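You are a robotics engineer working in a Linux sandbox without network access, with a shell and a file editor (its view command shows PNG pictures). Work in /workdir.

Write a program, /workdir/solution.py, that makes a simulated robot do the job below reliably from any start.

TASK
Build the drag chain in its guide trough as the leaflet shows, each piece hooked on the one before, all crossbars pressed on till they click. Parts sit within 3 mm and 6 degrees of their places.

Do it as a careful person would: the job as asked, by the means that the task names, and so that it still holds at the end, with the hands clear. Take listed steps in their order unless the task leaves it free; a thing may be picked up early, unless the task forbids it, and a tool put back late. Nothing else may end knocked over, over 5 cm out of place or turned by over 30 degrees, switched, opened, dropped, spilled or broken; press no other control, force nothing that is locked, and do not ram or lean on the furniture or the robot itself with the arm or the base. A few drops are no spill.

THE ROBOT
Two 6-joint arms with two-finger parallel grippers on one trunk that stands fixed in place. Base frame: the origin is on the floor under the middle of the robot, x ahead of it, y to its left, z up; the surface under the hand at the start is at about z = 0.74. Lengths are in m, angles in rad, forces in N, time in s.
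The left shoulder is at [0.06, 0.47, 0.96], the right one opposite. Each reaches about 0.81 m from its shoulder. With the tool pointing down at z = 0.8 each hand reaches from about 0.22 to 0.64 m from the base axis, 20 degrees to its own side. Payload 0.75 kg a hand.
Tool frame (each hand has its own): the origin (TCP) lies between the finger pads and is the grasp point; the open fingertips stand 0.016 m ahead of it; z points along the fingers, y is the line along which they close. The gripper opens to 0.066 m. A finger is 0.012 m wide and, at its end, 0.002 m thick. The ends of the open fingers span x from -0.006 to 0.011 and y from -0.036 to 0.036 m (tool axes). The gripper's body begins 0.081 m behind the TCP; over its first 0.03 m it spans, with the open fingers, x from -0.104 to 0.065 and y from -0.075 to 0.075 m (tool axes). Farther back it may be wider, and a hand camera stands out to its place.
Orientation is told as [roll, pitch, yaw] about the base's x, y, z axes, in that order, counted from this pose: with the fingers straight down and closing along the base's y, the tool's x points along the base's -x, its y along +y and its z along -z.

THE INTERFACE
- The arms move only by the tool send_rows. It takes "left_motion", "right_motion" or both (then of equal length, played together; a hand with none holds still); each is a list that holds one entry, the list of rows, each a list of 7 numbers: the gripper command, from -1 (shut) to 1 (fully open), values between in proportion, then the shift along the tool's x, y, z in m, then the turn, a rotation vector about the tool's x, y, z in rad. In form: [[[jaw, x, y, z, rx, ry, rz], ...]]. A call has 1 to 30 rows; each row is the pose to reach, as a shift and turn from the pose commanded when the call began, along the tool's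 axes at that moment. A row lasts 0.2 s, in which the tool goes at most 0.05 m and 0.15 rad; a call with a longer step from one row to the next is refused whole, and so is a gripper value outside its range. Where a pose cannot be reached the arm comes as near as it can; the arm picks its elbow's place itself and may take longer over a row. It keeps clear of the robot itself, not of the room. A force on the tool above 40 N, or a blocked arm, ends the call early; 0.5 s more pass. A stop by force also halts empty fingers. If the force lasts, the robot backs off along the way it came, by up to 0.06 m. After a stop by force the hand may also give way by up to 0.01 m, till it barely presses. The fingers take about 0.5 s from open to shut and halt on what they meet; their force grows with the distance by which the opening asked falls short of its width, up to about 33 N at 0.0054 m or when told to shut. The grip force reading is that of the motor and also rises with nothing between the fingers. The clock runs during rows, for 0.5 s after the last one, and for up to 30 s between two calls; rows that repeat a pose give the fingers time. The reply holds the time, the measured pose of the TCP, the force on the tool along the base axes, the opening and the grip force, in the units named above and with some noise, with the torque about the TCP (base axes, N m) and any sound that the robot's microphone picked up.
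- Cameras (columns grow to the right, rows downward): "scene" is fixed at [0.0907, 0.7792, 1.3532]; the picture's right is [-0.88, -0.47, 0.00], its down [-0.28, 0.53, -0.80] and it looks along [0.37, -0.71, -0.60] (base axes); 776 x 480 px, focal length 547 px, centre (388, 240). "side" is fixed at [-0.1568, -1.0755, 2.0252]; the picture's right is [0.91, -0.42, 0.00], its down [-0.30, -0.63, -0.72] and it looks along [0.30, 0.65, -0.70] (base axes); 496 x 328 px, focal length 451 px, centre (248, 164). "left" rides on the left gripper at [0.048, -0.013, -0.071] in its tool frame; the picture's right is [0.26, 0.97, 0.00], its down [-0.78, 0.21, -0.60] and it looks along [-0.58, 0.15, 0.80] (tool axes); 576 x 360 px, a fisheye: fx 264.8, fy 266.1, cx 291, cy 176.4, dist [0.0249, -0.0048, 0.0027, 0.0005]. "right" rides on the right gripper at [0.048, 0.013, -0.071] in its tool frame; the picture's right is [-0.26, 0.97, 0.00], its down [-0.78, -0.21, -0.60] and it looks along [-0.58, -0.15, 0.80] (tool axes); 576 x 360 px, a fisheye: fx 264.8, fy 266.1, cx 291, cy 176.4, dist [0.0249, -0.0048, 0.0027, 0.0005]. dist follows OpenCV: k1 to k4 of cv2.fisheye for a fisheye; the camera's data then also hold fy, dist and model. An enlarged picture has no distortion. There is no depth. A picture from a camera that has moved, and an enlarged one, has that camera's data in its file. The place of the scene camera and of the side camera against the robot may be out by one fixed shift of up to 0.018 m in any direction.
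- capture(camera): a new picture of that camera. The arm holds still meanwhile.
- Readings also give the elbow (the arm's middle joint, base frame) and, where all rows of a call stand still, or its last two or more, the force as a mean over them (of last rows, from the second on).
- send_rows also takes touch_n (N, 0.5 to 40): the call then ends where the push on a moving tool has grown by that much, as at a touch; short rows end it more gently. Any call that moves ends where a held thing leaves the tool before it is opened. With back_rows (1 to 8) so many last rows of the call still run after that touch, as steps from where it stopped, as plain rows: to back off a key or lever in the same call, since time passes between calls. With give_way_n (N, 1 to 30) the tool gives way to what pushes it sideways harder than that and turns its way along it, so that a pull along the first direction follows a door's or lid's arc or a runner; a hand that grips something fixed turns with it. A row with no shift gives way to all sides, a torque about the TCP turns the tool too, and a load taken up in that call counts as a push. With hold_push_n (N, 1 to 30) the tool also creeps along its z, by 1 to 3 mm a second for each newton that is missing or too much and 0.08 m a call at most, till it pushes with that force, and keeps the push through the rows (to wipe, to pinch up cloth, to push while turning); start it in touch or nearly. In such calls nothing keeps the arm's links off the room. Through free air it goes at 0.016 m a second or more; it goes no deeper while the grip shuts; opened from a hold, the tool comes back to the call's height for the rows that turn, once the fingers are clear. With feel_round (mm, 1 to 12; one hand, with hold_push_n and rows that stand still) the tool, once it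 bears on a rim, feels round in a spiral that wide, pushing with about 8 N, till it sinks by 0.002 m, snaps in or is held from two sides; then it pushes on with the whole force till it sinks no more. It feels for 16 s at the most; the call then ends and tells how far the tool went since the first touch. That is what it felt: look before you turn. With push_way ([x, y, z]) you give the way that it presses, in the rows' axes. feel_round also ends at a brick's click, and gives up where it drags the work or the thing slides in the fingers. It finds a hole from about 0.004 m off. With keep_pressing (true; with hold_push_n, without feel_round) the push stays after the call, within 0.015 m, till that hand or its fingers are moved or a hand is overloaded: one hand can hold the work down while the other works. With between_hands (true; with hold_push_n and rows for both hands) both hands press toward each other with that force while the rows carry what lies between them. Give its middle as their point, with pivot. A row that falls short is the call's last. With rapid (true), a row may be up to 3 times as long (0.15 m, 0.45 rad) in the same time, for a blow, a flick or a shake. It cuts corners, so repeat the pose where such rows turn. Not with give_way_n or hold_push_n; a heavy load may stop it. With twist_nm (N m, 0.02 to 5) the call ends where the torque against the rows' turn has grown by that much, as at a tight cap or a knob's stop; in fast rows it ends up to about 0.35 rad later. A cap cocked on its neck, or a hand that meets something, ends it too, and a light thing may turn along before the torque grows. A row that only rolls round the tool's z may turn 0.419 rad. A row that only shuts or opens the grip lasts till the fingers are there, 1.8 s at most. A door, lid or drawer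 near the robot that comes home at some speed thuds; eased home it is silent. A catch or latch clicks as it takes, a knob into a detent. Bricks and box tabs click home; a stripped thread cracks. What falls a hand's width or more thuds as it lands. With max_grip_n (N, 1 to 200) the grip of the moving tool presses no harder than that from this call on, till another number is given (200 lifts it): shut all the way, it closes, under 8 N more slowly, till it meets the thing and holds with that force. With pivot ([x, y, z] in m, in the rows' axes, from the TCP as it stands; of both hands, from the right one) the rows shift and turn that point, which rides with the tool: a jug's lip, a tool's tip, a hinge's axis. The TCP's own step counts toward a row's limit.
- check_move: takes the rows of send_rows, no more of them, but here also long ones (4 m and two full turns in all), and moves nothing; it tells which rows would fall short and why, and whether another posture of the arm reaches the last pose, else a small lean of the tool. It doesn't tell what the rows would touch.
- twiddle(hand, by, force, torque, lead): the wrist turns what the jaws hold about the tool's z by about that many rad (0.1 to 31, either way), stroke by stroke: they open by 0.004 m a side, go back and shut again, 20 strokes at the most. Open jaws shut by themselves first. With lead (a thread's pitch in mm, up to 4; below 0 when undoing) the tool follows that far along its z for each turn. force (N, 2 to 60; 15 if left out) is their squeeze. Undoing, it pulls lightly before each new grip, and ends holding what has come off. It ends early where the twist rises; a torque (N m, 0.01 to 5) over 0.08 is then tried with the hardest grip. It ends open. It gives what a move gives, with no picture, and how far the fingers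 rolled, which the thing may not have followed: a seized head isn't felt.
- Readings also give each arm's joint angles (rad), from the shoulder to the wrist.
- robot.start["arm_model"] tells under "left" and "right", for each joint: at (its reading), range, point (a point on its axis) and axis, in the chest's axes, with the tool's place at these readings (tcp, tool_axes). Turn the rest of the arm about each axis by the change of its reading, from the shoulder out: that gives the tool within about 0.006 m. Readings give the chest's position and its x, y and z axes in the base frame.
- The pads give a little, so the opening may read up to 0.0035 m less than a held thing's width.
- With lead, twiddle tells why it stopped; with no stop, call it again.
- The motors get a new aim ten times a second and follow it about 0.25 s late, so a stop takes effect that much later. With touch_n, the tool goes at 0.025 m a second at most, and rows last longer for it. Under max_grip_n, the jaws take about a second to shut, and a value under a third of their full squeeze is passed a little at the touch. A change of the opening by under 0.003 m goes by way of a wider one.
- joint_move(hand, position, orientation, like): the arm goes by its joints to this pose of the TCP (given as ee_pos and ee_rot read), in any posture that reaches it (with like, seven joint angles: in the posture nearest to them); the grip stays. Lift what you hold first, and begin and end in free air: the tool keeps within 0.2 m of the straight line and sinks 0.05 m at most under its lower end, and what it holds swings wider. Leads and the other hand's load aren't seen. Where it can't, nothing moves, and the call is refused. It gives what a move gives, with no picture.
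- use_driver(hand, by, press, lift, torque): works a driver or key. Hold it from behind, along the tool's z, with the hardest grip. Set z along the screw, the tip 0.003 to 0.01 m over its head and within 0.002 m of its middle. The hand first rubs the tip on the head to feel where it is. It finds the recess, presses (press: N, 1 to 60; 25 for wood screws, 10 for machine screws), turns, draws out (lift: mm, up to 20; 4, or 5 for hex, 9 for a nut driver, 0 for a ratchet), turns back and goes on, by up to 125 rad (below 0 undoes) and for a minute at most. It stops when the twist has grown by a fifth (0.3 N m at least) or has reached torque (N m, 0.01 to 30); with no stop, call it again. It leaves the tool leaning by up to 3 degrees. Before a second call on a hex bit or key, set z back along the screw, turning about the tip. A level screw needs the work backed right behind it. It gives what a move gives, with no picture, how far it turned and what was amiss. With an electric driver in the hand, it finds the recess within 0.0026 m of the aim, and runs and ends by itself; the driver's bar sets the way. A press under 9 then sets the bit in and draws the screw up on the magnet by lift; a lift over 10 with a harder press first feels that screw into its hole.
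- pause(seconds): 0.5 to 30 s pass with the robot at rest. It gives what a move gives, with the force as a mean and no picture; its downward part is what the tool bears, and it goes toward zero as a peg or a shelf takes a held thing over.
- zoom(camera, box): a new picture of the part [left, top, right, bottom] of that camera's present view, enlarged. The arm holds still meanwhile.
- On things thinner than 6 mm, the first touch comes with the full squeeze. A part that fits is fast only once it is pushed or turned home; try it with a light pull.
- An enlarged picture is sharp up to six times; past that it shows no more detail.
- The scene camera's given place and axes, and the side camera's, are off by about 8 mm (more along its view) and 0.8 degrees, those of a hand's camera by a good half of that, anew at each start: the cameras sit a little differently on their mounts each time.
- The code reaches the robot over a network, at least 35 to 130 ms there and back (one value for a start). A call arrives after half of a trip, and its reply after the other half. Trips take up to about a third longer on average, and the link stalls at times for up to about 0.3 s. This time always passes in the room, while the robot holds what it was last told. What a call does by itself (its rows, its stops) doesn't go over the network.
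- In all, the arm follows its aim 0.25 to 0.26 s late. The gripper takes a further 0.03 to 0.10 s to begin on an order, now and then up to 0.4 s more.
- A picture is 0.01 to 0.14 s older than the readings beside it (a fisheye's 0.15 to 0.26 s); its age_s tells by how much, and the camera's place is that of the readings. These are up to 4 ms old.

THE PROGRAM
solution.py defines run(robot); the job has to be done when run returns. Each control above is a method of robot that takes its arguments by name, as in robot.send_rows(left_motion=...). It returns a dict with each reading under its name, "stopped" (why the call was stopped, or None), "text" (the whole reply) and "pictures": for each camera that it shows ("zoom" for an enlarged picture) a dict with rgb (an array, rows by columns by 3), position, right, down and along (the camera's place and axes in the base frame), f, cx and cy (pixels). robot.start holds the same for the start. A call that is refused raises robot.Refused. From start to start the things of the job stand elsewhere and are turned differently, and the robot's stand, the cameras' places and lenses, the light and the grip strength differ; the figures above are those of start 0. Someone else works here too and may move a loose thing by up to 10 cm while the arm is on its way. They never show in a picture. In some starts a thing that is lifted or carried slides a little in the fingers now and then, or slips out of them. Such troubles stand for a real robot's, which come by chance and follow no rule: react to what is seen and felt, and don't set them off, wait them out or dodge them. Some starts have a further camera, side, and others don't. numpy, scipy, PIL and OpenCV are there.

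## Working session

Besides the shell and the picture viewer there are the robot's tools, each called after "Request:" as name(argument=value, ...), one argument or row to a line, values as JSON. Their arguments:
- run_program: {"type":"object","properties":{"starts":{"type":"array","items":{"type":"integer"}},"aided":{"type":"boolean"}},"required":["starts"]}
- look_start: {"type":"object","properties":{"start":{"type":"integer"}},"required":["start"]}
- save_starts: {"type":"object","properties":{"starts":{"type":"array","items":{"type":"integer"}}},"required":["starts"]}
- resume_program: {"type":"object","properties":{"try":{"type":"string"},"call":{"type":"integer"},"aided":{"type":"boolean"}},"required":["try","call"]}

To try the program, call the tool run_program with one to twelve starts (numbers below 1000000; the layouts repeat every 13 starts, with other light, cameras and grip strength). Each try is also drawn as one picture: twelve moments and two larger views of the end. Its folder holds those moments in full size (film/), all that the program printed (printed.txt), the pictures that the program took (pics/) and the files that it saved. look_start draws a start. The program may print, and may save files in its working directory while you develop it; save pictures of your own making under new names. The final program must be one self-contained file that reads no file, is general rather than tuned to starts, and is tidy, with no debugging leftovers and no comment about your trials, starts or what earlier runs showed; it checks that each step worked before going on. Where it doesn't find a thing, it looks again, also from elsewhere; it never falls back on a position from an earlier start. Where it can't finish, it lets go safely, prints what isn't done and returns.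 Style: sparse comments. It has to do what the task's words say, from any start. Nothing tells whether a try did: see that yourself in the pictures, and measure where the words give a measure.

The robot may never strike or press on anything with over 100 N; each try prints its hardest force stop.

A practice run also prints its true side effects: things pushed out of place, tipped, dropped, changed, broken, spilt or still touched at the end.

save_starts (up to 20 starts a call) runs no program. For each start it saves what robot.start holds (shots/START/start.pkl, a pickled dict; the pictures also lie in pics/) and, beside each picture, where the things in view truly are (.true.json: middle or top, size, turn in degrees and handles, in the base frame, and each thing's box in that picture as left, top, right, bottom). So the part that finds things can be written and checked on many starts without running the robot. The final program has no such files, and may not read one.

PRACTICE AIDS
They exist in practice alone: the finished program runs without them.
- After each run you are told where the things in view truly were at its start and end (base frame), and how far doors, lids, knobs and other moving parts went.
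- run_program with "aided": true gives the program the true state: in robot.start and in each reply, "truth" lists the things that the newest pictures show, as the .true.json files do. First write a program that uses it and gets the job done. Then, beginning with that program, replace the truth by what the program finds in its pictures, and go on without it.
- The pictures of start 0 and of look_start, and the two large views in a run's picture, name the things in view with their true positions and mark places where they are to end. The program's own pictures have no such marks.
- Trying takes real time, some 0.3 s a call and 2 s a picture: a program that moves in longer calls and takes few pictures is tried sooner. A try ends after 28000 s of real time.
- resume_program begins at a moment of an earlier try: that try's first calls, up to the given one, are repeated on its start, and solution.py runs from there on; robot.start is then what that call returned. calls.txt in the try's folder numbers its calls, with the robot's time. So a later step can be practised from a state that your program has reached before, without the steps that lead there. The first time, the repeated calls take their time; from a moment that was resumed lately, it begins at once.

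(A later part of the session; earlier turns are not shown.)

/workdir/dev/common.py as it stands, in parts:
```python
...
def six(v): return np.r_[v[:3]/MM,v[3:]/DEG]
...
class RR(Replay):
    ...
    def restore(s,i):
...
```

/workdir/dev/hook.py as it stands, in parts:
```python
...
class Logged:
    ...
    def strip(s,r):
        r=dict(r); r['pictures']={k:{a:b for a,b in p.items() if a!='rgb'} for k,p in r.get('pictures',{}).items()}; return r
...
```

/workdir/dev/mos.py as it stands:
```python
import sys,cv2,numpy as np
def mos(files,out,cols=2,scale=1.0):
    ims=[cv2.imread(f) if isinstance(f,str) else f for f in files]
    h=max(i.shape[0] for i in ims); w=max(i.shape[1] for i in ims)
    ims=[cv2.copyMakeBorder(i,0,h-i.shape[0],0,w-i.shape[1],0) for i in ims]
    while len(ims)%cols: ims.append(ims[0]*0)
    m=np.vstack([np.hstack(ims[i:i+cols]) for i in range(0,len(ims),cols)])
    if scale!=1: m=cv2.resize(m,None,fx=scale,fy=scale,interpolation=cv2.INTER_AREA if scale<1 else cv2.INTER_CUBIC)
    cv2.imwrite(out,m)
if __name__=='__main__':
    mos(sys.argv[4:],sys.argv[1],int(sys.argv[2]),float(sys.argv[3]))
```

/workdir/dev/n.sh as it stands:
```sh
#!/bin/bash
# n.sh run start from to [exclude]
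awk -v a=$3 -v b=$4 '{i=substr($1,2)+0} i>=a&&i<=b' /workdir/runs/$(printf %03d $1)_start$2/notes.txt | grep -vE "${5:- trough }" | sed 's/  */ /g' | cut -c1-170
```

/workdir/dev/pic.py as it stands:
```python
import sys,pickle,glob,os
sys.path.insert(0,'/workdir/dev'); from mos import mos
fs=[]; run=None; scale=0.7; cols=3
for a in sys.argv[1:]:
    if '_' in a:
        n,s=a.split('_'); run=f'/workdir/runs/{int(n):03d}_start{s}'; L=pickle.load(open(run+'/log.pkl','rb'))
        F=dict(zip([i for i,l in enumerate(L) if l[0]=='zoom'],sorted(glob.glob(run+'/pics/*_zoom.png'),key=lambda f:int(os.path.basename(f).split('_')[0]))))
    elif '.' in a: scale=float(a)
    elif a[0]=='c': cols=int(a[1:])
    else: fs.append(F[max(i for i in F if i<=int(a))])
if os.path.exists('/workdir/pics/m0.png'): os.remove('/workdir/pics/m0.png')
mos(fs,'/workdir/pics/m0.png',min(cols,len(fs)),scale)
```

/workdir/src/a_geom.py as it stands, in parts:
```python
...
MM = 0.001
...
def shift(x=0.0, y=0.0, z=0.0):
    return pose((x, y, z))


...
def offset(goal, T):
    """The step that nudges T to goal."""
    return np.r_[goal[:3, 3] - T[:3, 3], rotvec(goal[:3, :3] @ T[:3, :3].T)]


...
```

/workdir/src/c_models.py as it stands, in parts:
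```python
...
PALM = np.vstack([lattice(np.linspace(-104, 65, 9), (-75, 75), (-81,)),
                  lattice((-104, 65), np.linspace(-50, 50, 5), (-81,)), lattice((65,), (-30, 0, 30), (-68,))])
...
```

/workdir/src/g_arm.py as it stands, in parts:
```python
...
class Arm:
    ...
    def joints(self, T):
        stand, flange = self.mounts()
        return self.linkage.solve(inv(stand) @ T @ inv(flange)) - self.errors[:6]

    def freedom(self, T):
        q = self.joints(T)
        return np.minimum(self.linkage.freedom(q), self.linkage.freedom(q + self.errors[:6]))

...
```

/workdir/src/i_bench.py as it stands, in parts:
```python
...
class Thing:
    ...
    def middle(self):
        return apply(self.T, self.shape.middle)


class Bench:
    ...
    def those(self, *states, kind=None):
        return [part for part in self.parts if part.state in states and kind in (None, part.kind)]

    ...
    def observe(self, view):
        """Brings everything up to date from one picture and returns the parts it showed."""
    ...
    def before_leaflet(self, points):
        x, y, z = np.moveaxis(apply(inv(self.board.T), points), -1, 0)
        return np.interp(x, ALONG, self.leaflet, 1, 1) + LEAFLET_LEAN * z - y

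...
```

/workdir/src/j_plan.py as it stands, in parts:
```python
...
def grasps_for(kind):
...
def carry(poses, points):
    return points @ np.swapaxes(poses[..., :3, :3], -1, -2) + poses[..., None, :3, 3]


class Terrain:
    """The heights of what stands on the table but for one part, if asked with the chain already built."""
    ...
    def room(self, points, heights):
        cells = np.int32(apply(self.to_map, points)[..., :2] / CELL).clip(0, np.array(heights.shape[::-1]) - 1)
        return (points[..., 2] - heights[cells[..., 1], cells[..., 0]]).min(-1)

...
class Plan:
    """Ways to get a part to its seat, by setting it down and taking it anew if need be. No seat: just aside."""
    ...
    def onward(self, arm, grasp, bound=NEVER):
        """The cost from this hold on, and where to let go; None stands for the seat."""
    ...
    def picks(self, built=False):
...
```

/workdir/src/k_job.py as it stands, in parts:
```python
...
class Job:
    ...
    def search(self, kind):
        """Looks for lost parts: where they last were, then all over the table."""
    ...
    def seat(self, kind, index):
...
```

```bash
cd /workdir; for s in 100 102; do echo == $s; awk '/MOVE bar [0-9]/{p=1} p' runs/014_start$s/notes.txt | grep -E "MOVE|sink|FITTED|HEARD|STOP" | sed 's/  */ /g' | cut -c1-130 | head -90; done
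```

```text
== 100
[327] MOVE bar 1 left 0.0 [375.5 112.0 760.9] [ 0 0 13] w13 f[0.0 0.0 90.0] p0 y0 r0
[345] sink 0 [0.6 0.6 28.6] [1.3 0.4 0.6] 0 0
[346] sink 0 [0.4 -0.0 26.0] [-0.1 0.5 0.9] 0 0
[347] sink 0 [0.3 0.2 21.8] [-0.0 -0.2 0.4] 0 0
[348] sink 0 [-0.6 -0.3 17.9] [-1.5 0.3 1.2] 0 0
[349] sink 0 [-0.7 -0.1 13.6] [-0.1 0.4 0.4] 0 0
[350] sink 0 [-0.8 0.2 9.4] [-0.3 0.2 0.4] 0 0
[351] sink 0 [-0.6 0.8 7.9] [-1.8 -2.4 6.5] 0 0
[352] sink 13 [-0.6 0.9 2.2] [1.3 2.4 -0.0] 1 0
[356] FITTED bar 1 True [0.1 0.3 1.7 1.0 -0.5 -0.2] [49.3 0.2 16.7] 1 0
[356] MOVE bar 2 left 0.2 [296.5 45.5 751.0] [ 0 0 13] w13 f[-0.0 -0.0 -90.0] p0 y0 r0
[372] sink 0 [0.2 -0.4 27.9] [-0.5 0.2 0.4] 1 0
[373] sink 0 [0.6 0.0 24.5] [0.3 0.3 0.1] 1 0
[374] sink 0 [0.2 -0.3 19.9] [-0.1 0.7 0.3] 1 0
[375] sink 0 [0.7 0.3 17.9] [-0.4 -0.1 1.8] 1 0
[376] sink 0 [-0.1 -0.1 12.8] [0.0 0.3 1.3] 1 0
[377] sink 0 [-0.7 0.7 8.7] [0.4 -0.3 2.5] 1 0
[378] sink 0 [-0.5 0.7 4.4] [0.1 1.3 0.7] 1 0
[379] sink 0 [-0.2 0.9 2.5] [-0.4 0.2 3.3] 1 0
[380] sink 0 [0.1 1.4 1.5] [-1.3 0.1 10.9] 2 0
[384] FITTED bar 2 True [0.1 0.5 1.7 1.4 -0.1 0.2] [99.6 -0.2 16.7] 2 0
[384] MOVE bar 3 left 0.7 [305.9 173.5 755.8] [ 0 0 13] w13 f[0.0 0.0 90.0] p20 y0 r0
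[401] sink 0 [-0.3 1.4 31.0] [-0.6 0.5 0.9] 2 0
[402] sink 0 [-1.0 1.0 24.9] [-0.8 -0.7 0.4] 2 0
[403] sink 0 [-2.2 0.4 20.5] [-1.3 -1.8 1.1] 2 0
[404] sink 0 [-2.1 -0.7 15.5] [-1.7 -1.8 0.8] 2 0
[405] sink 0 [-0.6 -0.4 11.5] [-2.9 -2.3 0.3] 2 0
[406] sink 0 [-0.1 -0.0 8.4] [-2.4 -0.8 0.9] 2 0
[407] sink 0 [0.1 0.1 4.7] [-1.9 -1.0 2.0] 2 0
[408] sink 0 [0.8 1.1 4.3] [-4.4 -2.5 4.9] 2 0
[409] sink 0 [1.5 2.5 4.3] [-3.1 -2.6 7.9] 2 0
[410] sink 0 [1.3 3.2 2.4] [-2.1 -0.9 8.0] 2 0
[411] sink 0 [1.3 3.8 0.4] [-0.6 1.5 8.8] 3 0
[415] FITTED bar 3 True [-0.2 0.3 0.3 0.9 -0.1 0.9] [149.6 -0.4 15.3] 3 0
[415] MOVE bar 4 left 4.0 [304.5 291.3 751.3] [-1.0 0.0 15.0] w56 f[0.0 0.0 0.0] p20 y0 r0
[432] sink 0 [0.2 -1.2 28.1] [-0.8 -0.8 1.1] 3 0
[433] sink 0 [-0.5 -1.1 22.9] [-0.3 -1.6 1.5] 3 0
[434] sink 0 [-1.2 -1.2 16.8] [-2.2 -2.3 0.4] 3 0
[435] sink 0 [-0.2 -0.3 12.3] [-2.5 -3.1 0.6] 3 0
[436] sink 0 [0.2 0.3 9.8] [-0.1 -0.2 1.3] 3 0
[437] sink 0 [0.5 0.3 6.4] [-1.8 -2.5 2.1] 3 0
[438] sink 0 [1.4 1.2 6.1] [-2.0 -2.5 4.0] 3 0
[439] sink 13 [3.0 1.7 4.8] [-2.1 -1.2 11.0] 3 0
[440] sink 13 [2.2 1.2 4.8] [0.4 1.2 8.8] 3 0
[441] sink 13 [0.9 1.2 4.9] [2.3 2.5 7.6] 3 0
[442] sink 13 [0.5 1.0 5.0] [4.0 4.4 6.4] 3 0
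[443] sink 13 [0.9 1.3 4.9] [3.9 4.0 7.8] 3 0
[449] sink 0 [2.6 0.8 39.0] [-2.1 -0.1 2.6] 4 0
[450] sink 0 [3.5 1.2 38.1] [-1.8 -0.2 6.9] 4 0
[451] sink 13 [3.5 0.9 37.3] [0.6 1.1 10.4] 4 0
[452] sink 13 [3.3 -0.3 37.1] [2.1 2.5 9.5] 4 0
[453] HEARD pop, pop
[453] sink 13 [-6.4 -2.0 21.9] [1.3 1.8 0.0] 4 2
[454] sink 0 [-2.7 -1.4 21.8] [-3.4 -2.9 0.6] 4 2
[455] sink 0 [-1.2 -0.6 17.9] [-3.0 -3.5 1.4] 4 2
[456] sink 0 [-1.0 -0.3 14.1] [-2.5 -2.5 -0.2] 4 2
[457] sink 0 [-0.1 -1.0 9.8] [-2.1 -2.7 1.2] 4 2
[458] sink 0 [0.1 -0.7 5.6] [-2.4 -3.3 1.2] 4 2
[459] sink 0 [1.8 0.0 5.2] [-3.2 -3.2 3.2] 4 2
[460] sink 0 [3.2 0.7 5.1] [-2.8 -3.1 5.0] 4 2
[461] sink 13 [5.3 0.9 5.0] [0.6 0.6 10.4] 4 2
[462] sink 13 [2.0 0.1 1.5] [3.3 2.0 7.3] 4 2
[463] sink 0 [2.1 0.1 1.2] [1.8 1.4 8.0] 4 2
[464] sink 0 [2.5 0.4 0.9] [0.0 -1.3 10.9] 4 2
[465] sink 0 [2.7 0.5 0.5] [-1.3 -2.2 13.7] 4 2
[466] sink 0 [2.8 0.5 0.5] [-1.7 -2.2 15.8] 4 2
[467] sink 0 [2.9 0.7 0.5] [-0.6 -1.2 16.9] 4 2
[468] sink 0 [3.1 0.7 0.4] [-1.4 -1.4 19.6] 4 2
[469] sink 0 [3.3 0.9 0.3] [-1.6 -1.6 22.2] 4 2
[470] sink 0 [3.3 1.1 0.2] [0.2 -1.9 23.0] 4 2
[471] sink 0 [3.5 1.1 0.1] [0.2 -2.1 25.7] 4 2
[475] FITTED bar 4 True [0.1 -0.5 2.7 -0.3 -2.2 -0.4] [200.2 -0.4 17.7] 4 2
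[475] MOVE bar 5 right 1.2 [369.2 -127.1 761.0] [ 0 0 13] w13 f[-0.0 -0.0 -90.0] p20 y0 r0
[494] sink 0 [-0.8 -0.2 28.7] [-0.9 0.7 1.6] 0 0
[495] sink 0 [0.1 -0.2 25.4] [0.2 -0.9 1.1] 0 0
[496] sink 0 [-0.1 -0.1 22.3] [0.0 -0.2 0.9] 0 0
[497] sink 0 [0.7 -0.4 16.7] [0.3 -0.9 1.3] 0 0
[498] sink 0 [0.7 0.2 12.9] [0.4 0.2 1.6] 0 0
[499] sink 0 [1.4 0.3 8.7] [1.6 -1.7 0.8] 0 0
[500] sink 0 [1.3 0.5 4.5] [1.4 -1.5 0.9] 0 0
[501] sink 0 [1.1 1.5 2.3] [2.2 -0.9 3.9] 1 0
[505] FITTED bar 5 True [-0.2 -0.1 1.2 -0.2 1.8 -0.1] [249.2 0.5 16.2] 1 0
[505] MOVE bar 6 right 6.9 [298.6 -49.8 747.0] [1.0 0.0 15.0] w56 f[0.0 0.0 180.0] p35 y0 r0
[532] MOVE bar 6 right 7.7 [297.8 -50.5 749.6] [1.0 0.0 15.0] w56 f[0.0 0.0 180.0] p35 y0 r0
[538] MOVE bar 6 right 8.1 [298.6 -49.6 747.4] [1.0 0.0 15.0] w56 f[0.0 0.0 180.0] p35 y0 r0
[544] MOVE bar 6 right 8.0 [298.0 -50.1 747.7] [1.0 0.0 15.0] w56 f[0.0 0.0 180.0] p35 y0 r0
[550] MOVE bar 6 right 8.1 [298.1 -50.3 748.9] [1.0 0.0 15.0] w56 f[0.0 0.0 180.0] p35 y0 r0
[556] MOVE bar 6 right 7.9 [298.0 -50.4 747.6] [1.0 0.0 15.0] w56 f[0.0 0.0 180.0] p35 y0 r0
[562] MOVE bar 6 right 8.0 [297.9 -50.6 747.9] [1.0 0.0 15.0] w56 f[0.0 0.0 180.0] p35 y0 r0
[568] MOVE bar 6 right 7.9 [298.0 -50.4 747.7] [1.0 0.0 15.0] w56 f[0.0 0.0 180.0] p35 y0 r0
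== 102
[385] MOVE bar 1 left 2.3 [306.7 54.5 757.8] [ 0 0 13] w13 f[0.0 0.0 90.0] p30 y0 r0
[403] sink 0 [0.6 0.1 29.9] [-2.7 -1.9 -0.1] 0 0
[404] sink 0 [0.8 0.4 27.1] [-1.2 -0.8 0.5] 0 0
[405] sink 0 [1.2 0.6 23.1] [-1.9 -1.2 0.6] 0 0
[406] sink 0 [1.9 1.3 21.2] [-0.5 -0.5 0.5] 0 0
[407] sink 0 [1.5 0.9 18.0] [0.5 0.1 0.4] 0 0
[408] sink 0 [1.0 0.6 14.2] [0.1 -0.1 -0.0] 0 0
[409] sink 0 [0.8 0.7 10.6] [0.3 0.5 0.7] 0 0
[410] sink 0 [0.7 0.1 5.9] [2.5 2.4 2.1] 0 0
[411] sink 0 [0.6 0.0 3.8] [-0.2 -0.6 3.3] 0 0
[412] sink 0 [1.5 0.8 2.7] [-0.2 -0.3 5.2] 1 0
[416] FITTED bar 1 True [-0.3 0.0 1.5 0.3 0.2 0.2] [49.4 -0.3 16.5] 1 0
[416] MOVE bar 2 right 1.1 [325.6 -31.8 762.7] [ 0 0 13] w13 f[0.0 0.0 90.0] p20 y0 r0
[436] sink 0 [-2.6 -0.0 30.5] [2.8 -3.0 -0.0] 0 0
[437] sink 0 [-4.1 0.8 28.0] [-1.4 1.1 1.4] 0 0
[438] sink 0 [-1.2 -1.0 21.0] [-1.4 1.0 0.8] 0 0
[439] sink 0 [-1.2 1.3 21.1] [-0.2 0.3 0.1] 0 0
[440] sink 0 [-0.8 1.0 17.1] [-0.6 0.4 1.7] 0 0
[441] sink 0 [0.9 -0.2 12.6] [-0.7 1.0 0.5] 0 0
[442] sink 0 [1.5 -0.5 8.7] [2.7 -1.7 2.6] 0 0
[443] sink 0 [2.1 -0.8 2.4] [4.2 -3.2 1.9] 0 0
[444] sink 0 [1.0 0.6 1.5] [5.4 -5.7 6.0] 1 0
[448] FITTED bar 2 True [0.1 0.7 3.6 0.4 1.5 0.1] [99.4 -0.3 18.6] 1 0
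[448] MOVE bar 3 right 0.3 [548.4 -323.4 761.1] [ 0 0 13] w13 f[0.0 0.0 90.0] p10 y0 r0
[466] sink 0 [-3.8 4.8 34.8] [-1.5 1.6 1.2] 1 0
[467] sink 0 [-1.0 0.9 25.9] [-1.6 2.6 0.2] 1 0
[468] sink 0 [-2.0 1.3 25.4] [-1.3 0.5 1.1] 1 0
[469] sink 0 [-0.6 -0.1 20.6] [-1.6 0.4 0.5] 1 0
[470] sink 0 [-0.7 -0.2 18.9] [-0.9 0.6 0.6] 1 0
[471] sink 0 [-1.1 -0.0 15.1] [-0.1 -0.0 1.2] 1 0
[472] sink 0 [-1.2 0.2 11.5] [0.4 -0.3 0.8] 1 0
[473] sink 0 [-1.7 0.8 9.9] [0.4 -0.2 10.3] 1 0
[474] sink 13 [-1.3 0.7 10.0] [0.9 -0.8 6.6] 1 0
[475] sink 13 [-0.5 0.4 10.1] [-0.3 0.6 7.4] 1 0
[476] sink 13 [2.3 -0.8 4.8] [-1.7 1.4 1.3] 1 0
[477] sink 0 [1.9 -0.6 4.6] [2.2 -1.7 4.4] 1 0
[478] sink 13 [0.0 1.5 3.5] [1.6 -2.1 9.4] 2 0
[482] FITTED bar 3 True [-0.5 0.4 3.3 -1.0 3.3 -0.1] [148.7 -0.1 18.3] 2 0
[482] MOVE bar 4 right 0.0 [397.7 -274.5 761.0] [ 0 0 13] w13 f[0.0 0.0 90.0] p0 y0 r0
[500] sink 0 [-1.2 2.0 28.7] [-0.5 -0.8 0.6] 2 0
[501] sink 0 [-0.1 0.8 24.5] [-0.8 1.0 1.5] 2 0
[502] sink 0 [0.1 0.2 21.1] [-1.0 0.6 0.5] 2 0
[503] sink 0 [0.6 -0.6 15.9] [-1.3 -0.2 1.2] 2 0
[504] sink 0 [0.2 -0.1 12.2] [0.3 -1.1 1.1] 2 0
[505] sink 0 [0.1 -0.4 8.5] [-0.3 -0.4 1.9] 2 0
[506] sink 0 [0.2 -0.5 3.6] [1.0 -1.6 1.8] 2 0
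[507] sink 0 [0.4 -0.6 2.2] [3.9 -5.8 9.8] 3 0
[511] FITTED bar 4 True [0.0 0.2 2.1 0.0 1.2 -0.5] [199.3 1.2 17.1] 3 0
[511] MOVE bar 5 right 0.3 [324.7 -285.2 762.1] [ 0 0 13] w13 f[0.0 0.0 90.0] p0 y0 r0
[528] sink 0 [-0.0 2.0 30.4] [-0.6 0.3 1.8] 3 0
[529] sink 0 [0.9 0.4 25.7] [0.1 0.5 0.8] 3 0
[530] sink 0 [0.7 0.9 22.6] [-0.3 0.8 0.9] 3 0
[531] sink 0 [0.2 0.9 17.7] [0.2 -0.3 0.7] 3 0
[532] sink 0 [0.4 0.2 14.3] [0.2 0.6 0.9] 3 0
[533] sink 0 [0.1 0.0 11.2] [-0.2 0.9 1.4] 3 0
[534] sink 0 [0.1 -0.4 5.6] [0.5 -0.1 0.5] 3 0
[535] sink 0 [0.0 0.0 3.3] [-0.6 -0.7 4.9] 3 0
[536] sink 0 [-0.5 0.3 2.2] [1.8 -3.1 8.8] 4 0
[540] FITTED bar 5 True [-0.2 -0.2 1.6 0.0 0.1 0.4] [249.1 0.7 16.6] 4 0
[540] MOVE bar 6 right 3.0 [634.4 -318.4 756.4] [ 0 0 13] w13 f[-0.0 -0.0 -90.0] p20 y0 r0
[557] sink 0 [1.1 -0.4 29.9] [0.4 -1.6 0.7] 4 0
[558] sink 0 [0.8 0.2 25.9] [0.9 -1.5 0.7] 4 0
[559] sink 0 [-0.7 -0.0 22.5] [0.9 -1.0 0.9] 4 0
[560] sink 0 [-1.1 0.4 19.6] [1.4 -1.7 1.1] 4 0
[561] sink 0 [-2.0 1.4 15.7] [0.2 -1.0 1.0] 4 0
[562] sink 0 [-2.7 2.3 13.8] [0.5 -0.9 1.4] 4 0
[563] sink 0 [-3.4 2.9 12.7] [-0.1 0.8 2.4] 4 0
[564] sink 0 [-2.9 2.9 11.2] [-1.0 1.4 4.5] 4 0
[565] sink 13 [-1.0 2.2 8.4] [-1.0 2.7 6.4] 4 0
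[566] sink 13 [-0.8 2.3 8.2] [-0.6 1.7 7.6] 4 0
[567] sink 13 [-0.2 1.1 8.1] [-1.4 1.9 7.5] 4 0
[568] sink 13 [-0.1 -1.2 7.9] [0.1 -0.9 7.3] 4 0
[569] sink 13 [-0.9 -0.5 7.7] [-0.0 -1.0 8.1] 4 0
[575] sink 0 [1.5 -0.9 26.9] [1.7 -1.6 0.6] 4 0
[576] sink 0 [1.0 -0.4 22.9] [1.2 -2.1 0.2] 4 0
[577] sink 0 [1.0 0.2 20.4] [1.1 -1.8 1.6] 4 0
[578] sink 0 [0.4 0.7 16.2] [1.5 -2.2 0.2] 4 0
[579] sink 0 [-0.6 1.7 13.9] [1.1 -1.8 2.8] 4 0
[580] sink 0 [-1.5 2.6 11.8] [1.4 -3.0 3.5] 4 0
[581] sink 13 [-2.6 2.0 10.1] [0.3 -1.4 6.4] 4 0
[582] sink 13 [-1.5 0.9 9.8] [-0.9 0.5 4.5] 4 0
[583] sink 13 [-1.6 1.4 9.7] [-0.1 -0.3 6.5] 4 0
[584] sink 13 [-1.1 1.1 9.6] [-0.5 -0.2 7.5] 4 0
[585] sink 13 [-0.7 0.4 9.6] [-0.5 -0.4 7.4] 4 0
[591] sink 0 [-1.2 1.1 31.5] [-0.4 0.6 0.6] 4 0
[592] sink 0 [-0.4 2.0 27.0] [-0.0 0.3 1.2] 4 0
[593] sink 0 [0.8 0.3 23.1] [-1.4 0.6 1.6] 4 0
[594] sink 0 [1.3 -0.3 18.3] [-0.2 0.5 1.5] 4 0
[595] sink 0 [1.1 -0.0 14.5] [-0.3 -0.0 0.6] 4 0
[596] sink 0 [1.0 0.1 11.1] [-0.7 -0.9 1.4] 4 0
```

```bash
cd /workdir; cat src/h_calibrate.py; ls runs | tail -12; nproc; free -g | head -2; df -h /workdir | tail -1; ls pics | head -30
```

```text
# ---------------------------------------------------------------- camera mount and board

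def calibrate_camera(arm, views):
    """Finds where the camera sits from the fingers, which alone stay sharp in the mean of many views."""
    view = copy(views[0])
    view.block([])
    view.tone = np.mean([v.tone for v in views], 0)
    view.tone += 1.5 * norm(np.std([v.tone for v in views], 0))[..., None]
    fits = [fit_fingers(view, inv(arm.told_camera), reach) for reach in (35, 65, 110)]
    best = max(fits, key=lambda fit: fit.score)
    arm.camera = inv(best.T)
    for view in views:
        view.block([(make_fingers(view.gap), best.T, 0.7 * MM)])
    return best.score > 0.6


def fit_fingers(view, T, first_reach):
    fingers = make_fingers(view.gap)
    for reach in (first_reach, 30, 20):
        points, pixels, normals, rim = view.visible(fingers, T)
        body = apply(inv(T), points)
        planes, misses = [], []
        for side in SIDES:
            near = rim & (body[:, 2] > 0) & (body[:, 1] * side > 0)
            tip = apply(T, FINGERTIP + (0, side * view.gap / 2, 0))
            ray = view.ray(view.project(tip) + view.slide(pixels[near], normals[near], rim[near], reach)[0])
            planes.append(np.eye(3) - np.outer(ray, ray))
            misses.append(-planes[-1] @ tip)
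        T = pose(np.linalg.lstsq(np.vstack(planes), np.hstack(misses), rcond=None)[0]) @ T
    return refine(view, Fingertips(fingers), T, belief(3 * MM, 0.005), (10, 6, 4, 3))


class Fingertips:
    def __init__(self, fingers):
        self.fingers = fingers

    def outline(self, eye, every=1):
        points, out, rim = self.fingers.outline(eye, every)
        keep = rim & (points[:, 2] > -12 * MM)
        return points[keep], out[keep], rim[keep]


class Shoreline:
    """Where the green of the board ends: at its rim and at the trough."""

    def __init__(self):
        rows = []
        for low, high, z, sign in ((BOARD_LOW, BOARD_HIGH, 0, 1), (-TROUGH_HALF, TROUGH_HALF, 13 * MM, -1)):
            corners = np.array([(low[0], low[1], z), (high[0], low[1], z), (high[0], high[1], z), (low[0], high[1], z)])
            for a, b in zip(corners, np.roll(corners, -1, 0)):
                out = sign * unit(np.cross(b - a, UP))
                rows += [[*p, *out, *unit(b - a)] for p in np.linspace(a, b, int(norm(b - a) / (5 * MM)))[1:-1]]
        self.points, self.out, self.tangents = np.split(np.array(rows), 3, 1)

    def outline(self, eye, every=1):
        out = unit(np.cross(self.tangents, eye - self.points))
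        return self.points, out * np.sign(dot(out, self.out))[:, None], np.ones(len(out), bool)


class GreenView(View):
    """A view whose only edges lead from green to something else."""

    def __init__(self, view):
        self.__dict__.update(view.__dict__)

    def edges_near(self, pixels, normals, reach, count=2):
        run = max(4, reach // 2)
        steps = np.arange(-reach - run - 1, reach + run + 2)
        sums = np.cumsum(self.sample(self.green, pixels[:, None] + steps[:, None] * normals[:, None]), 1)
        drop = (2 * sums[:, run:-run] - sums[:, :-2 * run] - sums[:, 2 * run:]) / run
        return crests(20 * drop, steps[run + 1:-run - 1] + 0.5, drop[:, 1:-1] > 0.6, count)


SHORELINE = Shoreline()


def plan_view(views, grid, layer):
    """The sum of a layer of the pictures at these points, and how many pictures show each."""
    total, count = np.zeros((2, *grid.shape[:2]), np.float32)
    for view in views:
        pixels = view.project(apply(inv(view.pose), grid))
        seen = view.inside(pixels) * view.sample(view.clear, pixels)
        total += seen * view.sample(np.float32(layer(view)), pixels)
        count += seen
    return total, count


def rough_kit_pose(views):
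    """Lays the green of all views on a plan of the table and matches the board against it."""
    grid = np.dstack(np.meshgrid(np.arange(-0.2, 1.1, 0.01), np.arange(-0.9, 0.9, 0.01), [BOARD_Z], indexing="ij"))
    total, count = plan_view(views, grid, lambda view: 2 * view.green - 1)
    half = 42
    patch = grid[:2 * half + 1, :2 * half + 1] - grid[half, half]
    matches = []
    for yaw in np.arange(0, 360, 2) * DEG:
        local = apply(turn(z=-yaw), patch)[..., :2]
        beyond = np.maximum(BOARD_LOW - local, local - BOARD_HIGH).max(-1)
        pattern = np.where(beyond < 0, 1 - 3 * (np.abs(local) < TROUGH_HALF).all(-1), -1.0 * (beyond < 0.03))
        match = cv2.matchTemplate(total / (count + 0.5), np.float32(pattern), cv2.TM_CCORR)
        i, j = np.unravel_index(match.argmax(), match.shape)
        matches.append((match[i, j] / np.abs(pattern).sum(), pose(grid[i + half, j + half]) @ turn(z=yaw)))
    return max(matches, key=first)


013_start0
013_start1
013_start3
013_start7
014_start100
014_start101
014_start102
014_start103
014_start104
014_start106
014_start108
014_start109
2
               total        used        free      shared  buff/cache   available
Mem:               3           0           3           0           0           3
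/dev/vda        252G  2.6G   79G   4% /
b.png
m0.png
m1.png
```

```bash
cd /workdir; python3 dev/pic.py 14_102 556 574 590 14_100 431 475 14_102 448 0.6 c3; dev/n.sh 14 102 540 620 "sink| trough "; dev/n.sh 14 102 596 620 | grep sink
```

```text
[540] FITTED bar 5 True [-0.2 -0.2 1.6 0.0 0.1 0.4] [249.1 0.7 16.6] 4 0
[540] MOVE bar 6 right 3.0 [634.4 -318.4 756.4] [ 0 0 13] w13 f[-0.0 -0.0 -90.0] p20 y0 r0
[543] hover True [-0.0 -0.1 -0.1 -0.2 0.1 -0.1] [-1.0 -1.4 -0.3 -0.5 0.0 0.0]
[545] hover True [-0.1 -0.1 -0.0 -0.2 0.2 -0.1] [-1.8 -0.7 -1.4 -0.7 0.4 -0.2]
[549] at 0.9 [-0.5 0.1 -0.8 -0.5 -0.1 -0.1]
[550] gap 0.0124 [-6.5 -1.6 1.3]
[552] slid? 0.51 0.7 [-3.4 -0.1 -1.1 0.7 -12.0 -2.2]
[552] load 0.7 [-3.4 -0.1 -1.1 0.7 -12.0 -2.2] 0.0124
[554] load 0.6 [0.2 -0.4 0.1 0.8 0.2 0.9] 0.0124
[556] load 0.61 [0.1 -0.2 -0.0 0.4 0.3 0.4] 0.0124
[556] line [0.6 1.5 -14.6 -0.3 0.4 0.2]
[572] slid? 0.43 0.69 [4.1 0.1 0.4 -0.4 17.3 2.4]
[572] load 0.69 [4.1 0.1 0.4 -0.4 17.3 2.4] 0.0118
[574] load 0.6 [0.7 0.3 -0.6 0.1 0.0 -0.2] 0.0118
[574] line [0.5 1.7 -13.0 -0.0 -0.3 0.4]
[588] slid? 0.53 0.62 [-1.2 0.4 1.5 -1.1 -2.7 -1.5]
[588] load 0.53 [-0.1 -0.0 0.7 0.1 0.3 -0.6] 0.0118
[590] load 0.61 [-0.4 -0.0 0.4 -0.3 0.3 0.1] 0.0118
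[590] line [-0.2 -0.8 -15.3 0.1 0.7 -0.2]
[605] put down 3.2 [352.6 -24.7 750.1]
[608] load 0.71 [0.0 0.3 -0.4 -0.4 0.4 -0.6] 0.0118
[614] PARKED True [0.1 1.7 2.8 1.6 -0.1 -0.5]
[614] MOVE bar 6 right 1.5 [352.7 -23.2 763.4] [0.0 0.0 14.0] w56 f[0.0 0.0 0.0] p0 y0 r0
[616] hover True [-0.1 0.4 -0.3 -1.2 -0.2 0.2] [0.1 4.1 1.6 -0.9 -0.6 0.3]
[618] hover True [-0.1 0.4 -0.5 -1.3 -0.3 0.2] [-0.7 -1.3 0.0 -0.2 -0.1 -0.2]
[596] sink 0 [1.0 0.1 11.1] [-0.7 -0.9 1.4] 4 0
[597] sink 0 [0.5 0.5 8.3] [0.9 -1.4 2.0] 4 0
[598] sink 0 [-0.4 1.6 7.8] [2.5 -4.9 11.1] 4 0
[599] sink 13 [-1.8 1.6 7.7] [1.6 -3.9 12.7] 4 0
[600] sink 13 [-2.0 1.6 7.7] [0.4 -1.2 10.8] 4 0
[601] sink 13 [-1.8 1.5 7.7] [-0.3 -0.4 9.9] 4 0
[602] sink 13 [-1.1 0.1 7.7] [-0.3 -0.6 9.5] 4 0
[603] sink 13 [-0.7 -0.1 7.7] [-0.9 -0.1 10.0] 4 0
```

View /workdir/pics/m0.png

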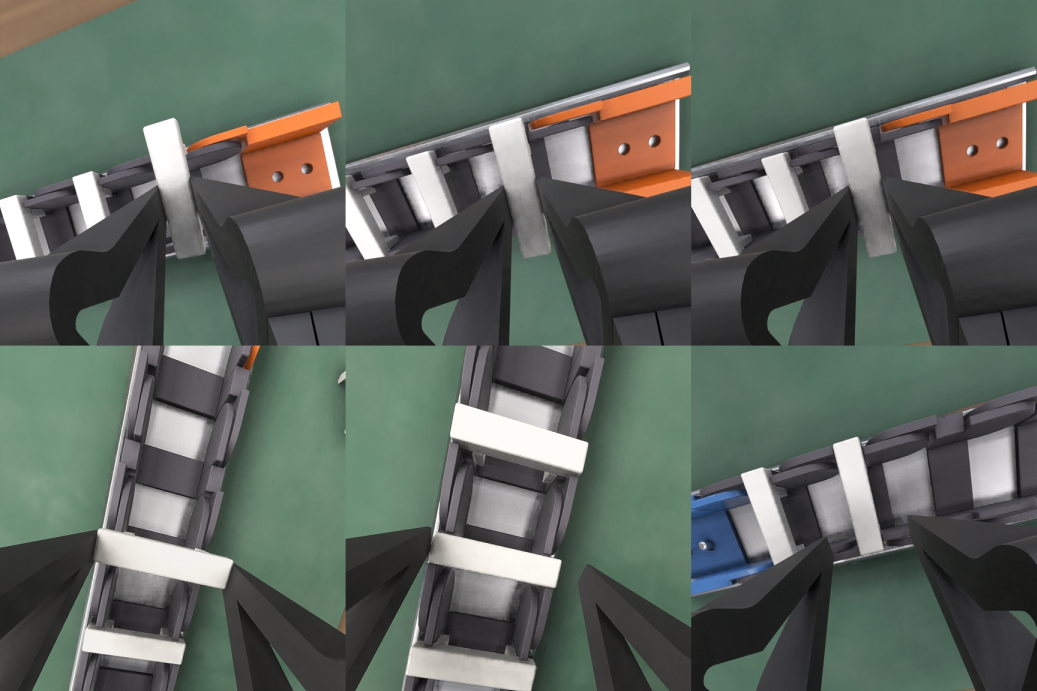

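```bash
cd /workdir; cat > dev/bars.py <<'E'
import sys,glob,re
kind=sys.argv[2] if len(sys.argv)>2 else 'bar'
for d in sorted(glob.glob(f'/workdir/runs/{int(sys.argv[1]):03d}_start*')):
    out=[]; on=False
    for l in open(d+'/notes.txt'):
        l=re.sub(' +',' ',l.strip())
        if 'MOVE' in l:
            on=f'MOVE {kind}' in l
            if on: m=re.search(r'MOVE \w+ (\w+) (\w).* (w\d+).* (p\S+)',l); out.append([l.split()[0]+' '+' '.join(m.groups())+':'])
        elif on and ' sink ' in l:
            v=[float(x) for x in re.findall(r'-?\d+\.?\d*',l)]
            if v[1] or v[7]>4: out[-1].append(f'{"s" if v[1] else ""}{v[4]:.0f}/{v[7]:.0f}')
        elif on and ' line ' in l: out[-1].append('|')
        elif on and 'slid?' in l: out[-1].append('(sl)')
        elif on and 'HEARD' in l: out[-1].append('POP')
        elif on and 'FITTED' in l: out[-1].append('OK '+re.search(r'\[[^\]]*\]',l[8:]).group(0)+l.rsplit(']',1)[1])
    print(d[-8:]); [print(' ',' '.join(o)) for o in out if len(o)>1]
E
python3 dev/bars.py 14
```

```text
start100
  [327] 1 l w13 p0: | 8/6 s2/-0 OK [0.1 0.3 1.7 1.0 -0.5 -0.2] 1 0
  [356] 2 l w13 p0: | 2/11 OK [0.1 0.5 1.7 1.4 -0.1 0.2] 2 0
  [384] 3 l w13 p20: (sl) | 4/5 4/8 2/8 0/9 OK [-0.2 0.3 0.3 0.9 -0.1 0.9] 3 0
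  [415] 4 l w56 p20: (sl) | s5/11 s5/9 s5/8 s5/6 s5/8 | 38/7 s37/10 s37/10 POP s22/0 5/5 s5/10 s2/7 1/8 1/11 0/14 0/16 0/17 0/20 0/22 0/23 0/26 OK [0.1 -0.5 2.7 -0.3 -2.2 -0.4] 4 2
  [475] 5 r w13 p20: | OK [-0.2 -0.1 1.2 -0.2 1.8 -0.1] 1 0
start101
  [364] 1 l w56 p15: | 3/5 2/13 POP OK [0.4 0.4 2.3 -0.6 0.3 -0.2] 1 1
  [395] 2 l w56 p-5: | 7/7 s7/8 s7/10 s7/9 s7/10 s7/9 | 7/8 s7/10 s7/10 s7/10 s7/10 s7/9 | 7/5 s7/8 s7/11 s7/11 s7/10 s7/10
  [474] 2 l w13 p0: (sl) | 1/12 OK [-0.1 0.5 1.8 1.2 -0.0 -0.8] 2 1
  [505] 3 r w13 p0: (sl)
  [526] 3 l w13 p20: | 8/5 s1/7 OK [-0.3 -0.4 2.2 -1.5 -0.8 -0.2] 3 1
  [560] 4 r w56 p35: (sl) | 0/7 -0/10 OK [0.4 -0.1 1.5 -0.4 -0.1 -0.2] 1 0
  [594] 5 r w56 p110: (sl)
start102
  [385] 1 l w13 p30: (sl) | 3/5 OK [-0.3 0.0 1.5 0.3 0.2 0.2] 1 0
  [416] 2 r w13 p20: | 2/6 OK [0.1 0.7 3.6 0.4 1.5 0.1] 1 0
  [448] 3 r w13 p10: | 10/10 s10/7 s10/7 s5/1 5/4 s4/9 OK [-0.5 0.4 3.3 -1.0 3.3 -0.1] 2 0
  [482] 4 r w13 p0: | 2/10 OK [0.0 0.2 2.1 0.0 1.2 -0.5] 3 0
  [511] 5 r w13 p0: | 3/5 2/9 OK [-0.2 -0.2 1.6 0.0 0.1 0.4] 4 0
  [540] 6 r w13 p20: (sl) | 11/4 s8/6 s8/8 s8/8 s8/7 s8/8 (sl) | s10/6 s10/4 s10/6 s10/8 s10/7 (sl) | 8/11 s8/13 s8/11 s8/10 s8/10 s8/10
  [614] 6 r w56 p0: | 8/8 s6/10 s2/5 2/7 1/11 -0/16 -1/24 OK [-0.5 -0.1 2.2 -1.1 -0.6 -0.2] 5 0
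start103
  [363] 1 l w13 p10: (sl)
  [382] 1 l w13 p10: (sl) | 9/7 s2/9 OK [0.0 0.1 1.6 0.3 0.3 0.4] 1 0
  [409] 2 r w13 p-30: | s9/9 s8/6 s8/8 s7/7 s6/8 (sl) (sl) | 11/6 s11/4 s6/1 3/8 3/9 2/11 1/18 OK [0.3 -1.3 1.9 -0.6 -0.5 0.3] 1 0
  [461] 3 r w13 p20: | 8/6 s8/8 s8/7 s8/7 s8/9 s7/10 | 7/6 s7/10 s7/7 s7/9 s7/8 s7/7 | OK [0.4 -0.0 1.7 0.4 -0.1 0.3] 2 0
  [527] 4 r w13 p0: | 9/10 s9/4 9/10 s9/8 s9/12 s9/12 s9/12 | 9/9 s10/4 s9/7 s9/11 s9/11 s4/3 OK [-0.2 0.7 3.1 2.4 2.0 -0.3] 3 0
  [577] 5 l w13 p10: (sl)
  [600] 5 r w13 p0: | 2/6 OK [-0.1 -0.0 1.6 0.3 0.6 0.2] 4 0
  [631] 6 l w13 p0: (sl) (sl)
  [652] 6 r w13 p-10: (sl) (sl) | 9/6 s8/8 s8/9 s8/8 s8/10 s8/12 | 9/6 s9/10 s9/9 s9/10 s9/10 s9/12 | 10/11 s10/8 s10/9 s10/9 s10/11 s5/3 OK [0.1 0.7 2.7 -2.7 0.1 -0.1] 5 0
start104
  [321] 1 l w13 p0: | 2/5 1/14 OK [-0.2 -0.8 2.1 -1.7 1.6 0.3] 1 0
  [350] 2 l w13 p0: | 2/10 OK [-0.1 0.2 1.6 1.0 0.1 0.6] 2 0
  [380] 3 l w13 p10: | 3/4 OK [-0.7 0.8 3.9 -1.0 0.9 0.1] 3 0
  [409] 4 r w56 p20: | 7/5 s4/6 3/11 OK [-0.0 0.0 1.4 0.0 -0.2 -0.4] 1 0
  [442] 5 r w13 p30: (sl) | 2/5 1/10 1/14 OK [-0.1 -0.1 1.0 -0.6 0.3 -0.1] 2 0
start106
start108
  [340] 1 l w13 p0: | 13/7 s8/4 s8/5 s2/6 OK [0.1 0.8 3.4 2.1 -1.2 -0.0] 1 0
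  [371] 2 l w13 p0: | 2/12 OK [0.2 0.9 3.3 2.1 -1.1 -0.2] 2 0
  [401] 3 l w13 p10: | 1/4 OK [-0.4 0.4 2.4 1.3 -0.5 -0.0] 3 0
  [430] 4 l w13 p20: | 1/11 OK [-0.2 -0.8 3.0 -0.9 -1.1 0.0] 4 0
  [459] 5 r w13 p-20: (sl) | 8/4 s8/7 s8/7 s8/9 s2/6 OK [0.6 -1.8 3.0 -1.8 -1.5 -0.1] 1 0
start109
  [374] 1 l w13 p10: | 2/10 OK [-0.1 0.6 3.8 -0.5 -1.6 0.1] 1 0
  [405] 2 l w56 p25: | 10/5 s10/12 s10/10 s10/11 s10/10 s10/11 | s10/11 s10/9 s10/8 s10/9 s10/7 | 10/6 s10/8 s10/9 s10/10 s10/10 s10/8
  [478] 2 l w13 p20: (sl) | 8/7 s7/10 s7/10 s7/9 s7/8 s7/8 | 8/7 s2/4 OK [0.1 -0.0 0.5 -2.3 -0.4 0.0] 2 0
  [527] 3 r w13 p20: | OK [0.4 0.3 1.1 0.8 -0.8 -0.2] 1 0
  [558] 4 r w13 p10: | 8/8 s2/2 OK [0.4 0.1 1.5 0.5 -0.6 -0.0] 2 0
  [589] 5 r w13 p20: | OK [0.4 -0.2 2.9 1.8 -0.4 -0.1] 3 0
```

```bash
cd /workdir; cat > /tmp/e.py <<'E'
exec(open('/workdir/dev/common.py').read())
R=RR('14_100')
for i,(n,k,r) in enumerate(R.L):
    if 'robot\'s body' in r.get('text',''): print(i,[l for l in r['text'].splitlines() if 'body' in l][0][:500], list(r.keys())); break
for s in (100,101,102,103):
    R=RR(f'14_{s}'); print(s,[(i,n[0],r['heard']) for i,(n,k,r) in enumerate(R.L) if r.get('heard')])
print([k for k in R.L[1][2]])
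R=RR('14_108'); 
for call in (60,9999):
    j,v=R.restore(call); B=j.bench
    for p in B.those('loose',kind='bar'):
        if abs(p.middle[1])<0.02 and p.middle[0]>0.55:
            print(p.middle, six(offset(p.T,np.eye(4))), B.before_leaflet(p.middle))
            plan=Plan(B,j.arms,[p])
            for built in (False,True): print([(m.arm.name,round(m.cost,1),m.grasp.name) for m in plan.picks(built)[:3]])
print(B.leaflet[::6])
E
python3 /tmp/e.py; tail -5 runs/014_start108/notes.txt | cut -c1-150; dev/n.sh 14 101 385 396
```

```text
507 right hand out of reach, approached as far as the arm can: row 6 (row 6: the arm would meet the robot's body; short by 0.028 m and 0.017 rad) ['stopped', 'text', 'time_s', 'left_ee_pos', 'left_ee_rot', 'left_wrist_force', 'left_ft_torque', 'left_finger_gap', 'left_grasp_force', 'left_joint angles', 'left_elbow', 'right_ee_pos', 'right_ee_rot', 'right_wrist_force', 'right_ft_torque', 'right_finger_gap', 'right_grasp_force', 'right_joint angles', 'right_elbow', 'right hand out of reach, approached as far as the arm can', "right joints allow a turn about the tool's z of", 'chest position', 'chest axes', 'truth', 'pictures']
100 [(352, 's', 'snap'), (380, 's', 'snap'), (411, 's', 'snap'), (444, 's', 'snap'), (453, 's', 'pop, pop'), (501, 's', 'snap')]
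101 [(389, 's', 'snap'), (391, 's', 'pop'), (501, 's', 'snap'), (552, 's', 'snap'), (590, 's', 'snap')]
102 [(412, 's', 'snap'), (444, 's', 'snap'), (478, 's', 'snap'), (507, 's', 'snap'), (536, 's', 'snap'), (643, 's', 'snap')]
103 [(405, 's', 'snap'), (457, 's', 'snap'), (523, 's', 'snap'), (573, 's', 'snap'), (627, 's', 'snap'), (723, 's', 'snap')]
['stopped', 'text', '1.45 times; it has an f, cx and cy of its own', 'truth', 'pictures']
[ 0.58 -0.    0.76] [ 578.53   -4.92  750.18    0.63    0.15 -139.45] 0.1413971012304261
[('left', np.float64(3.8), '[ 0  0 13] w13 f[ 0.  0. 90.] p-40 y0 r0'), ('right', np.float64(4.6), '[-1.  0. 15.] w56 f[  0.   0. 180.] p-40 y0 r0'), ('right', np.float64(4.7), '[-1.  0. 15.] w56 f[  0.   0. 180.] p-35 y0 r0')]
[('right', np.float64(5.5), '[-1.  0. 15.] w56 f[  0.   0. 180.] p-35 y0 r0'), ('right', np.float64(7.3), '[-1.  0. 15.] w56 f[  0.   0. 180.] p-35 y7 r0'), ('right', np.float64(7.3), '[-1.  0. 15.] w56 f[  0.   0. 180.] p-35 y-7 r0')]
[ 0.58 -0.01  0.76] [ 578.48   -5.03  751.06    1.28    0.14 -139.58] 0.14169024159337557
[('right', np.float64(5.3), '[-1.  0. 15.] w56 f[  0.   0. 180.] p-35 y0 r0'), ('right', np.float64(7.1), '[-1.  0. 15.] w56 f[  0.   0. 180.] p-35 y-7 r0')]
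[('right', np.float64(5.3), '[-1.  0. 15.] w56 f[  0.   0. 180.] p-35 y0 r0'), ('right', np.float64(7.1), '[-1.  0. 15.] w56 f[  0.   0. 180.] p-35 y-7 r0')]
[1.   1.   1.   1.   1.   0.26 0.26 0.25 0.25 0.25 0.25 0.24 0.24 0.24 0.23 0.23 0.23 0.23 0.23 0.23 0.24 1.   1.   1.   1.   1.   1.   1.  ]
[485]   sink 13 [-1.0 -0.0 8.3] [-0.9 0.7 8.9] 0 0
[486]   sink 13 [3.2 -0.0 1.7] [-2.3 1.3 6.4] 1 0
[490]       trough 205 0.56
[490] FITTED bar 5 True [0.6 -1.8 3.0 -1.8 -1.5 -0.1] [251.5 -2.4 18.0] 1 0
[490] END cpu 35
[385] sink 0 [0.5 -0.6 12.7] [0.6 1.7 0.9] 0 0
[386] sink 0 [0.7 -0.4 9.2] [0.6 -0.1 0.4] 0 0
[387] sink 0 [0.3 -0.5 4.5] [0.1 0.4 0.9] 0 0
[388] sink 0 [0.6 -1.1 2.6] [-0.1 -1.7 5.1] 0 0
[389] sink 0 [1.0 -0.2 1.8] [-2.4 -4.8 12.7] 1 0
[391] HEARD pop
[393] FITTED bar 1 True [0.4 0.4 2.3 -0.6 0.3 -0.2] [49.1 0.5 17.3] 1 1
[393] MOVE bar 2 left 1.7 [330.3 381.2 757.6] [0.0 0.0 15.0] w56 f[0.0 0.0 180.0] p5 y0 r0
[395] LOST bar [330.3 381.2 757.6]
[395] found bar [324.5 340.1 759.8] 0.57
[395] hover True [-6.1 -37.9 4.4 11.5 2.1 18.4] [-9.8 -49.6 -0.2 12.1 3.1 18.3]
[395] MOVE bar 2 left 1.6 [324.2 341.4 762.2] [0.0 0.0 15.0] w56 f[0.0 0.0 0.0] p-5 y0 r0
```

```bash
cd /workdir; cat runs/014_start108/printed.txt | head; cat > /tmp/e.py <<'E'
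exec(open('/workdir/dev/common.py').read())
R=RR('14_108'); 
j,v=R.restore(9999); B=j.bench; B.observe(v)
parts=B.those('loose',kind='bar'); print([(p.state,p.middle) for p in B.parts if p.kind=='bar'])
plan=Plan(B,j.arms,parts,j.seat('bar',6))
for m in plan.picks(): print(m.arm.name,m.cost,m.grasp.name,plan.onward(m.arm,m.grasp)[0])
poses,rest=plan.stopovers; print(len(poses),np.sort(rest)[::40])
p=parts[0]; G=grasps_for('bar')
for a in j.arms:
    T=np.array([p.T@g.T for g in G]); fr=a.freedom(T); fr2=a.freedom(shift(z=.06)@T)
    for i in np.argsort(-fr):
        if G[i].square and T[i,2,2]<-.35 and fr[i]>.05: 
            t=Terrain(B,p); print(a.name,G[i].name,round(fr[i],2),round(fr2[i],2),round(t.room(carry(T[i],PALM),t.coarse)/MM),round(t.room(carry(T[i],G[i].fingers),t.fine)/MM),a.joints(T[i]))
E
python3 /tmp/e.py | cut -c1-200 | head -40
```

```text
Not done: no bar within reach
[('loose', array([ 0.58, -0.  ,  0.76])), ('fitted', array([0.48, 0.01, 0.78])), ('fitted', array([0.48, 0.06, 0.78])), ('fitted', array([ 0.48, -0.04,  0.78])), ('fitted', array([0.48, 0.11, 0.78])),
610 [   3.28    3.28    4.07    6.28    6.28    6.28    6.48    7.25    9.28   12.57   14.35   15.23 1003.17 1003.17 1006.17 1006.17]
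left [ 0  0 13] w13 f[ -0.  -0. -90.] p40 y0 r0 0.37 0.31 -26 1 [-0.7  -0.34  0.8  -0.27  0.4  -2.86]
left [ 0  0 13] w13 f[ 0.  0. 90.] p-40 y0 r0 0.34 0.53 -5 5 [-0.7  -0.32  0.75 -0.24  0.43  0.26]
left [ 0  0 13] w13 f[ -0.  -0. -90.] p60 y0 r0 0.22 0.15 -77 -27 [-0.68 -0.36  1.08 -2.58  0.22 -0.55]
left [ 0  0 13] w13 f[ 0.  0. 90.] p-60 y0 r0 0.2 0.13 -40 -18 [-0.69 -0.37  1.07 -2.54  0.2   2.56]
left [ 0  0 13] w13 f[ 0.  0. 90.] p-50 y0 r0 0.14 0.22 -23 -6 [-0.69 -0.37  0.95 -0.8   0.14  0.82]
left [ 0  0 13] w13 f[ -0.  -0. -90.] p30 y0 r0 0.13 0.11 -2 11 [-0.71 -0.23  0.49 -0.14  0.76 -2.99]
left [ 0  0 13] w13 f[ -0.  -0. -90.] p50 y0 r0 0.12 0.2 -52 -18 [-0.69 -0.37  0.98 -0.94  0.12 -2.19]
left [ 0  0 13] w13 f[ 0.  0. 90.] p-30 y0 r0 0.06 0.22 12 11 [-0.71 -0.18  0.39 -0.13  0.81  0.14]
right [-1.  0. 15.] w56 f[  0.   0. 180.] p-40 y0 r0 0.38 0.49 -6 -3 [ 0.73 -0.35  0.83 -0.05  0.38  0.17]
right [-1.  0. 15.] w56 f[  0.   0. 180.] p-35 y0 r0 0.31 0.51 2 3 [ 0.72 -0.31  0.7  -0.02  0.56  0.14]
right [-1.  0. 15.] w56 f[  0.   0. 180.] p-45 y0 r0 0.22 0.33 -15 -7 [ 0.73 -0.38  0.93 -0.11  0.22  0.23]
right [-1.  0. 15.] w56 f[  0.   0. 180.] p-30 y0 r0 0.18 0.36 11 7 [ 0.72 -0.24  0.53 -0.01  0.75  0.12]
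right [-1.  0. 15.] w56 f[0. 0. 0.] p45 y0 r0 0.13 0.05 -36 -12 [ 0.73 -0.38  0.93 -0.11  0.22 -2.92]
right [-2.  0. 16.] w56 f[0. 0. 0.] p60 y0 r0 0.13 0.14 -73 -25 [ 0.73 -0.37  1.12 -2.96  0.23 -0.06]
right [-2.  0. 15.] w56 f[  0.   0. 180.] p-55 y0 r0 0.09 0.04 -32 -15 [ 0.73 -0.39  1.07 -2.75  0.09  2.86]
right [-2.  0. 15.] w56 f[0. 0. 0.] p55 y0 r0 0.09 0.04 -61 -20 [ 0.73 -0.39  1.07 -2.74  0.09 -0.29]
right [-2.  0. 15.] w56 f[0. 0. 0.] p50 y0 r0 0.07 0.17 -49 -16 [ 0.73 -0.39  1.01 -0.43  0.07 -2.6 ]
right [-2.  0. 15.] w56 f[  0.   0. 180.] p-50 y0 r0 0.07 0.17 -24 -11 [ 0.73 -0.39  1.01 -0.45  0.07  0.57]
```

```bash
cd /workdir; ls runs/014_start108 runs/014_start108/film | head -30; python3 - <<'E'
import cv2,glob,numpy as np
fs=sorted(glob.glob('/workdir/runs/014_start108/film/*.png'))
ims=[cv2.imread(f) for f in fs]; print([i.shape for i in ims][:3])
a=cv2.imread('/workdir/start0/pics/000_scene.png')
sel=[cv2.resize(i,(776,480)) for i in (a,ims[3],ims[6],ims[9])]
cv2.imwrite('/workdir/pics/m1.png',np.vstack([np.hstack(sel[:2]),np.hstack(sel[2:])]))
E
```

```text
runs/014_start108:
calls.txt
film
film.png
log.pkl
notes.txt
pics
printed.txt
snaps.pkl
solution.py

runs/014_start108/film:
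00_0s.png
01_35s.png
02_69s.png
03_105s.png
04_135s.png
05_189s.png
06_239s.png
07_336s.png
08_414s.png
09_568s.png
10_668s.png
11_741s.png
[(400, 640, 3), (400, 640, 3), (400, 640, 3)]
```

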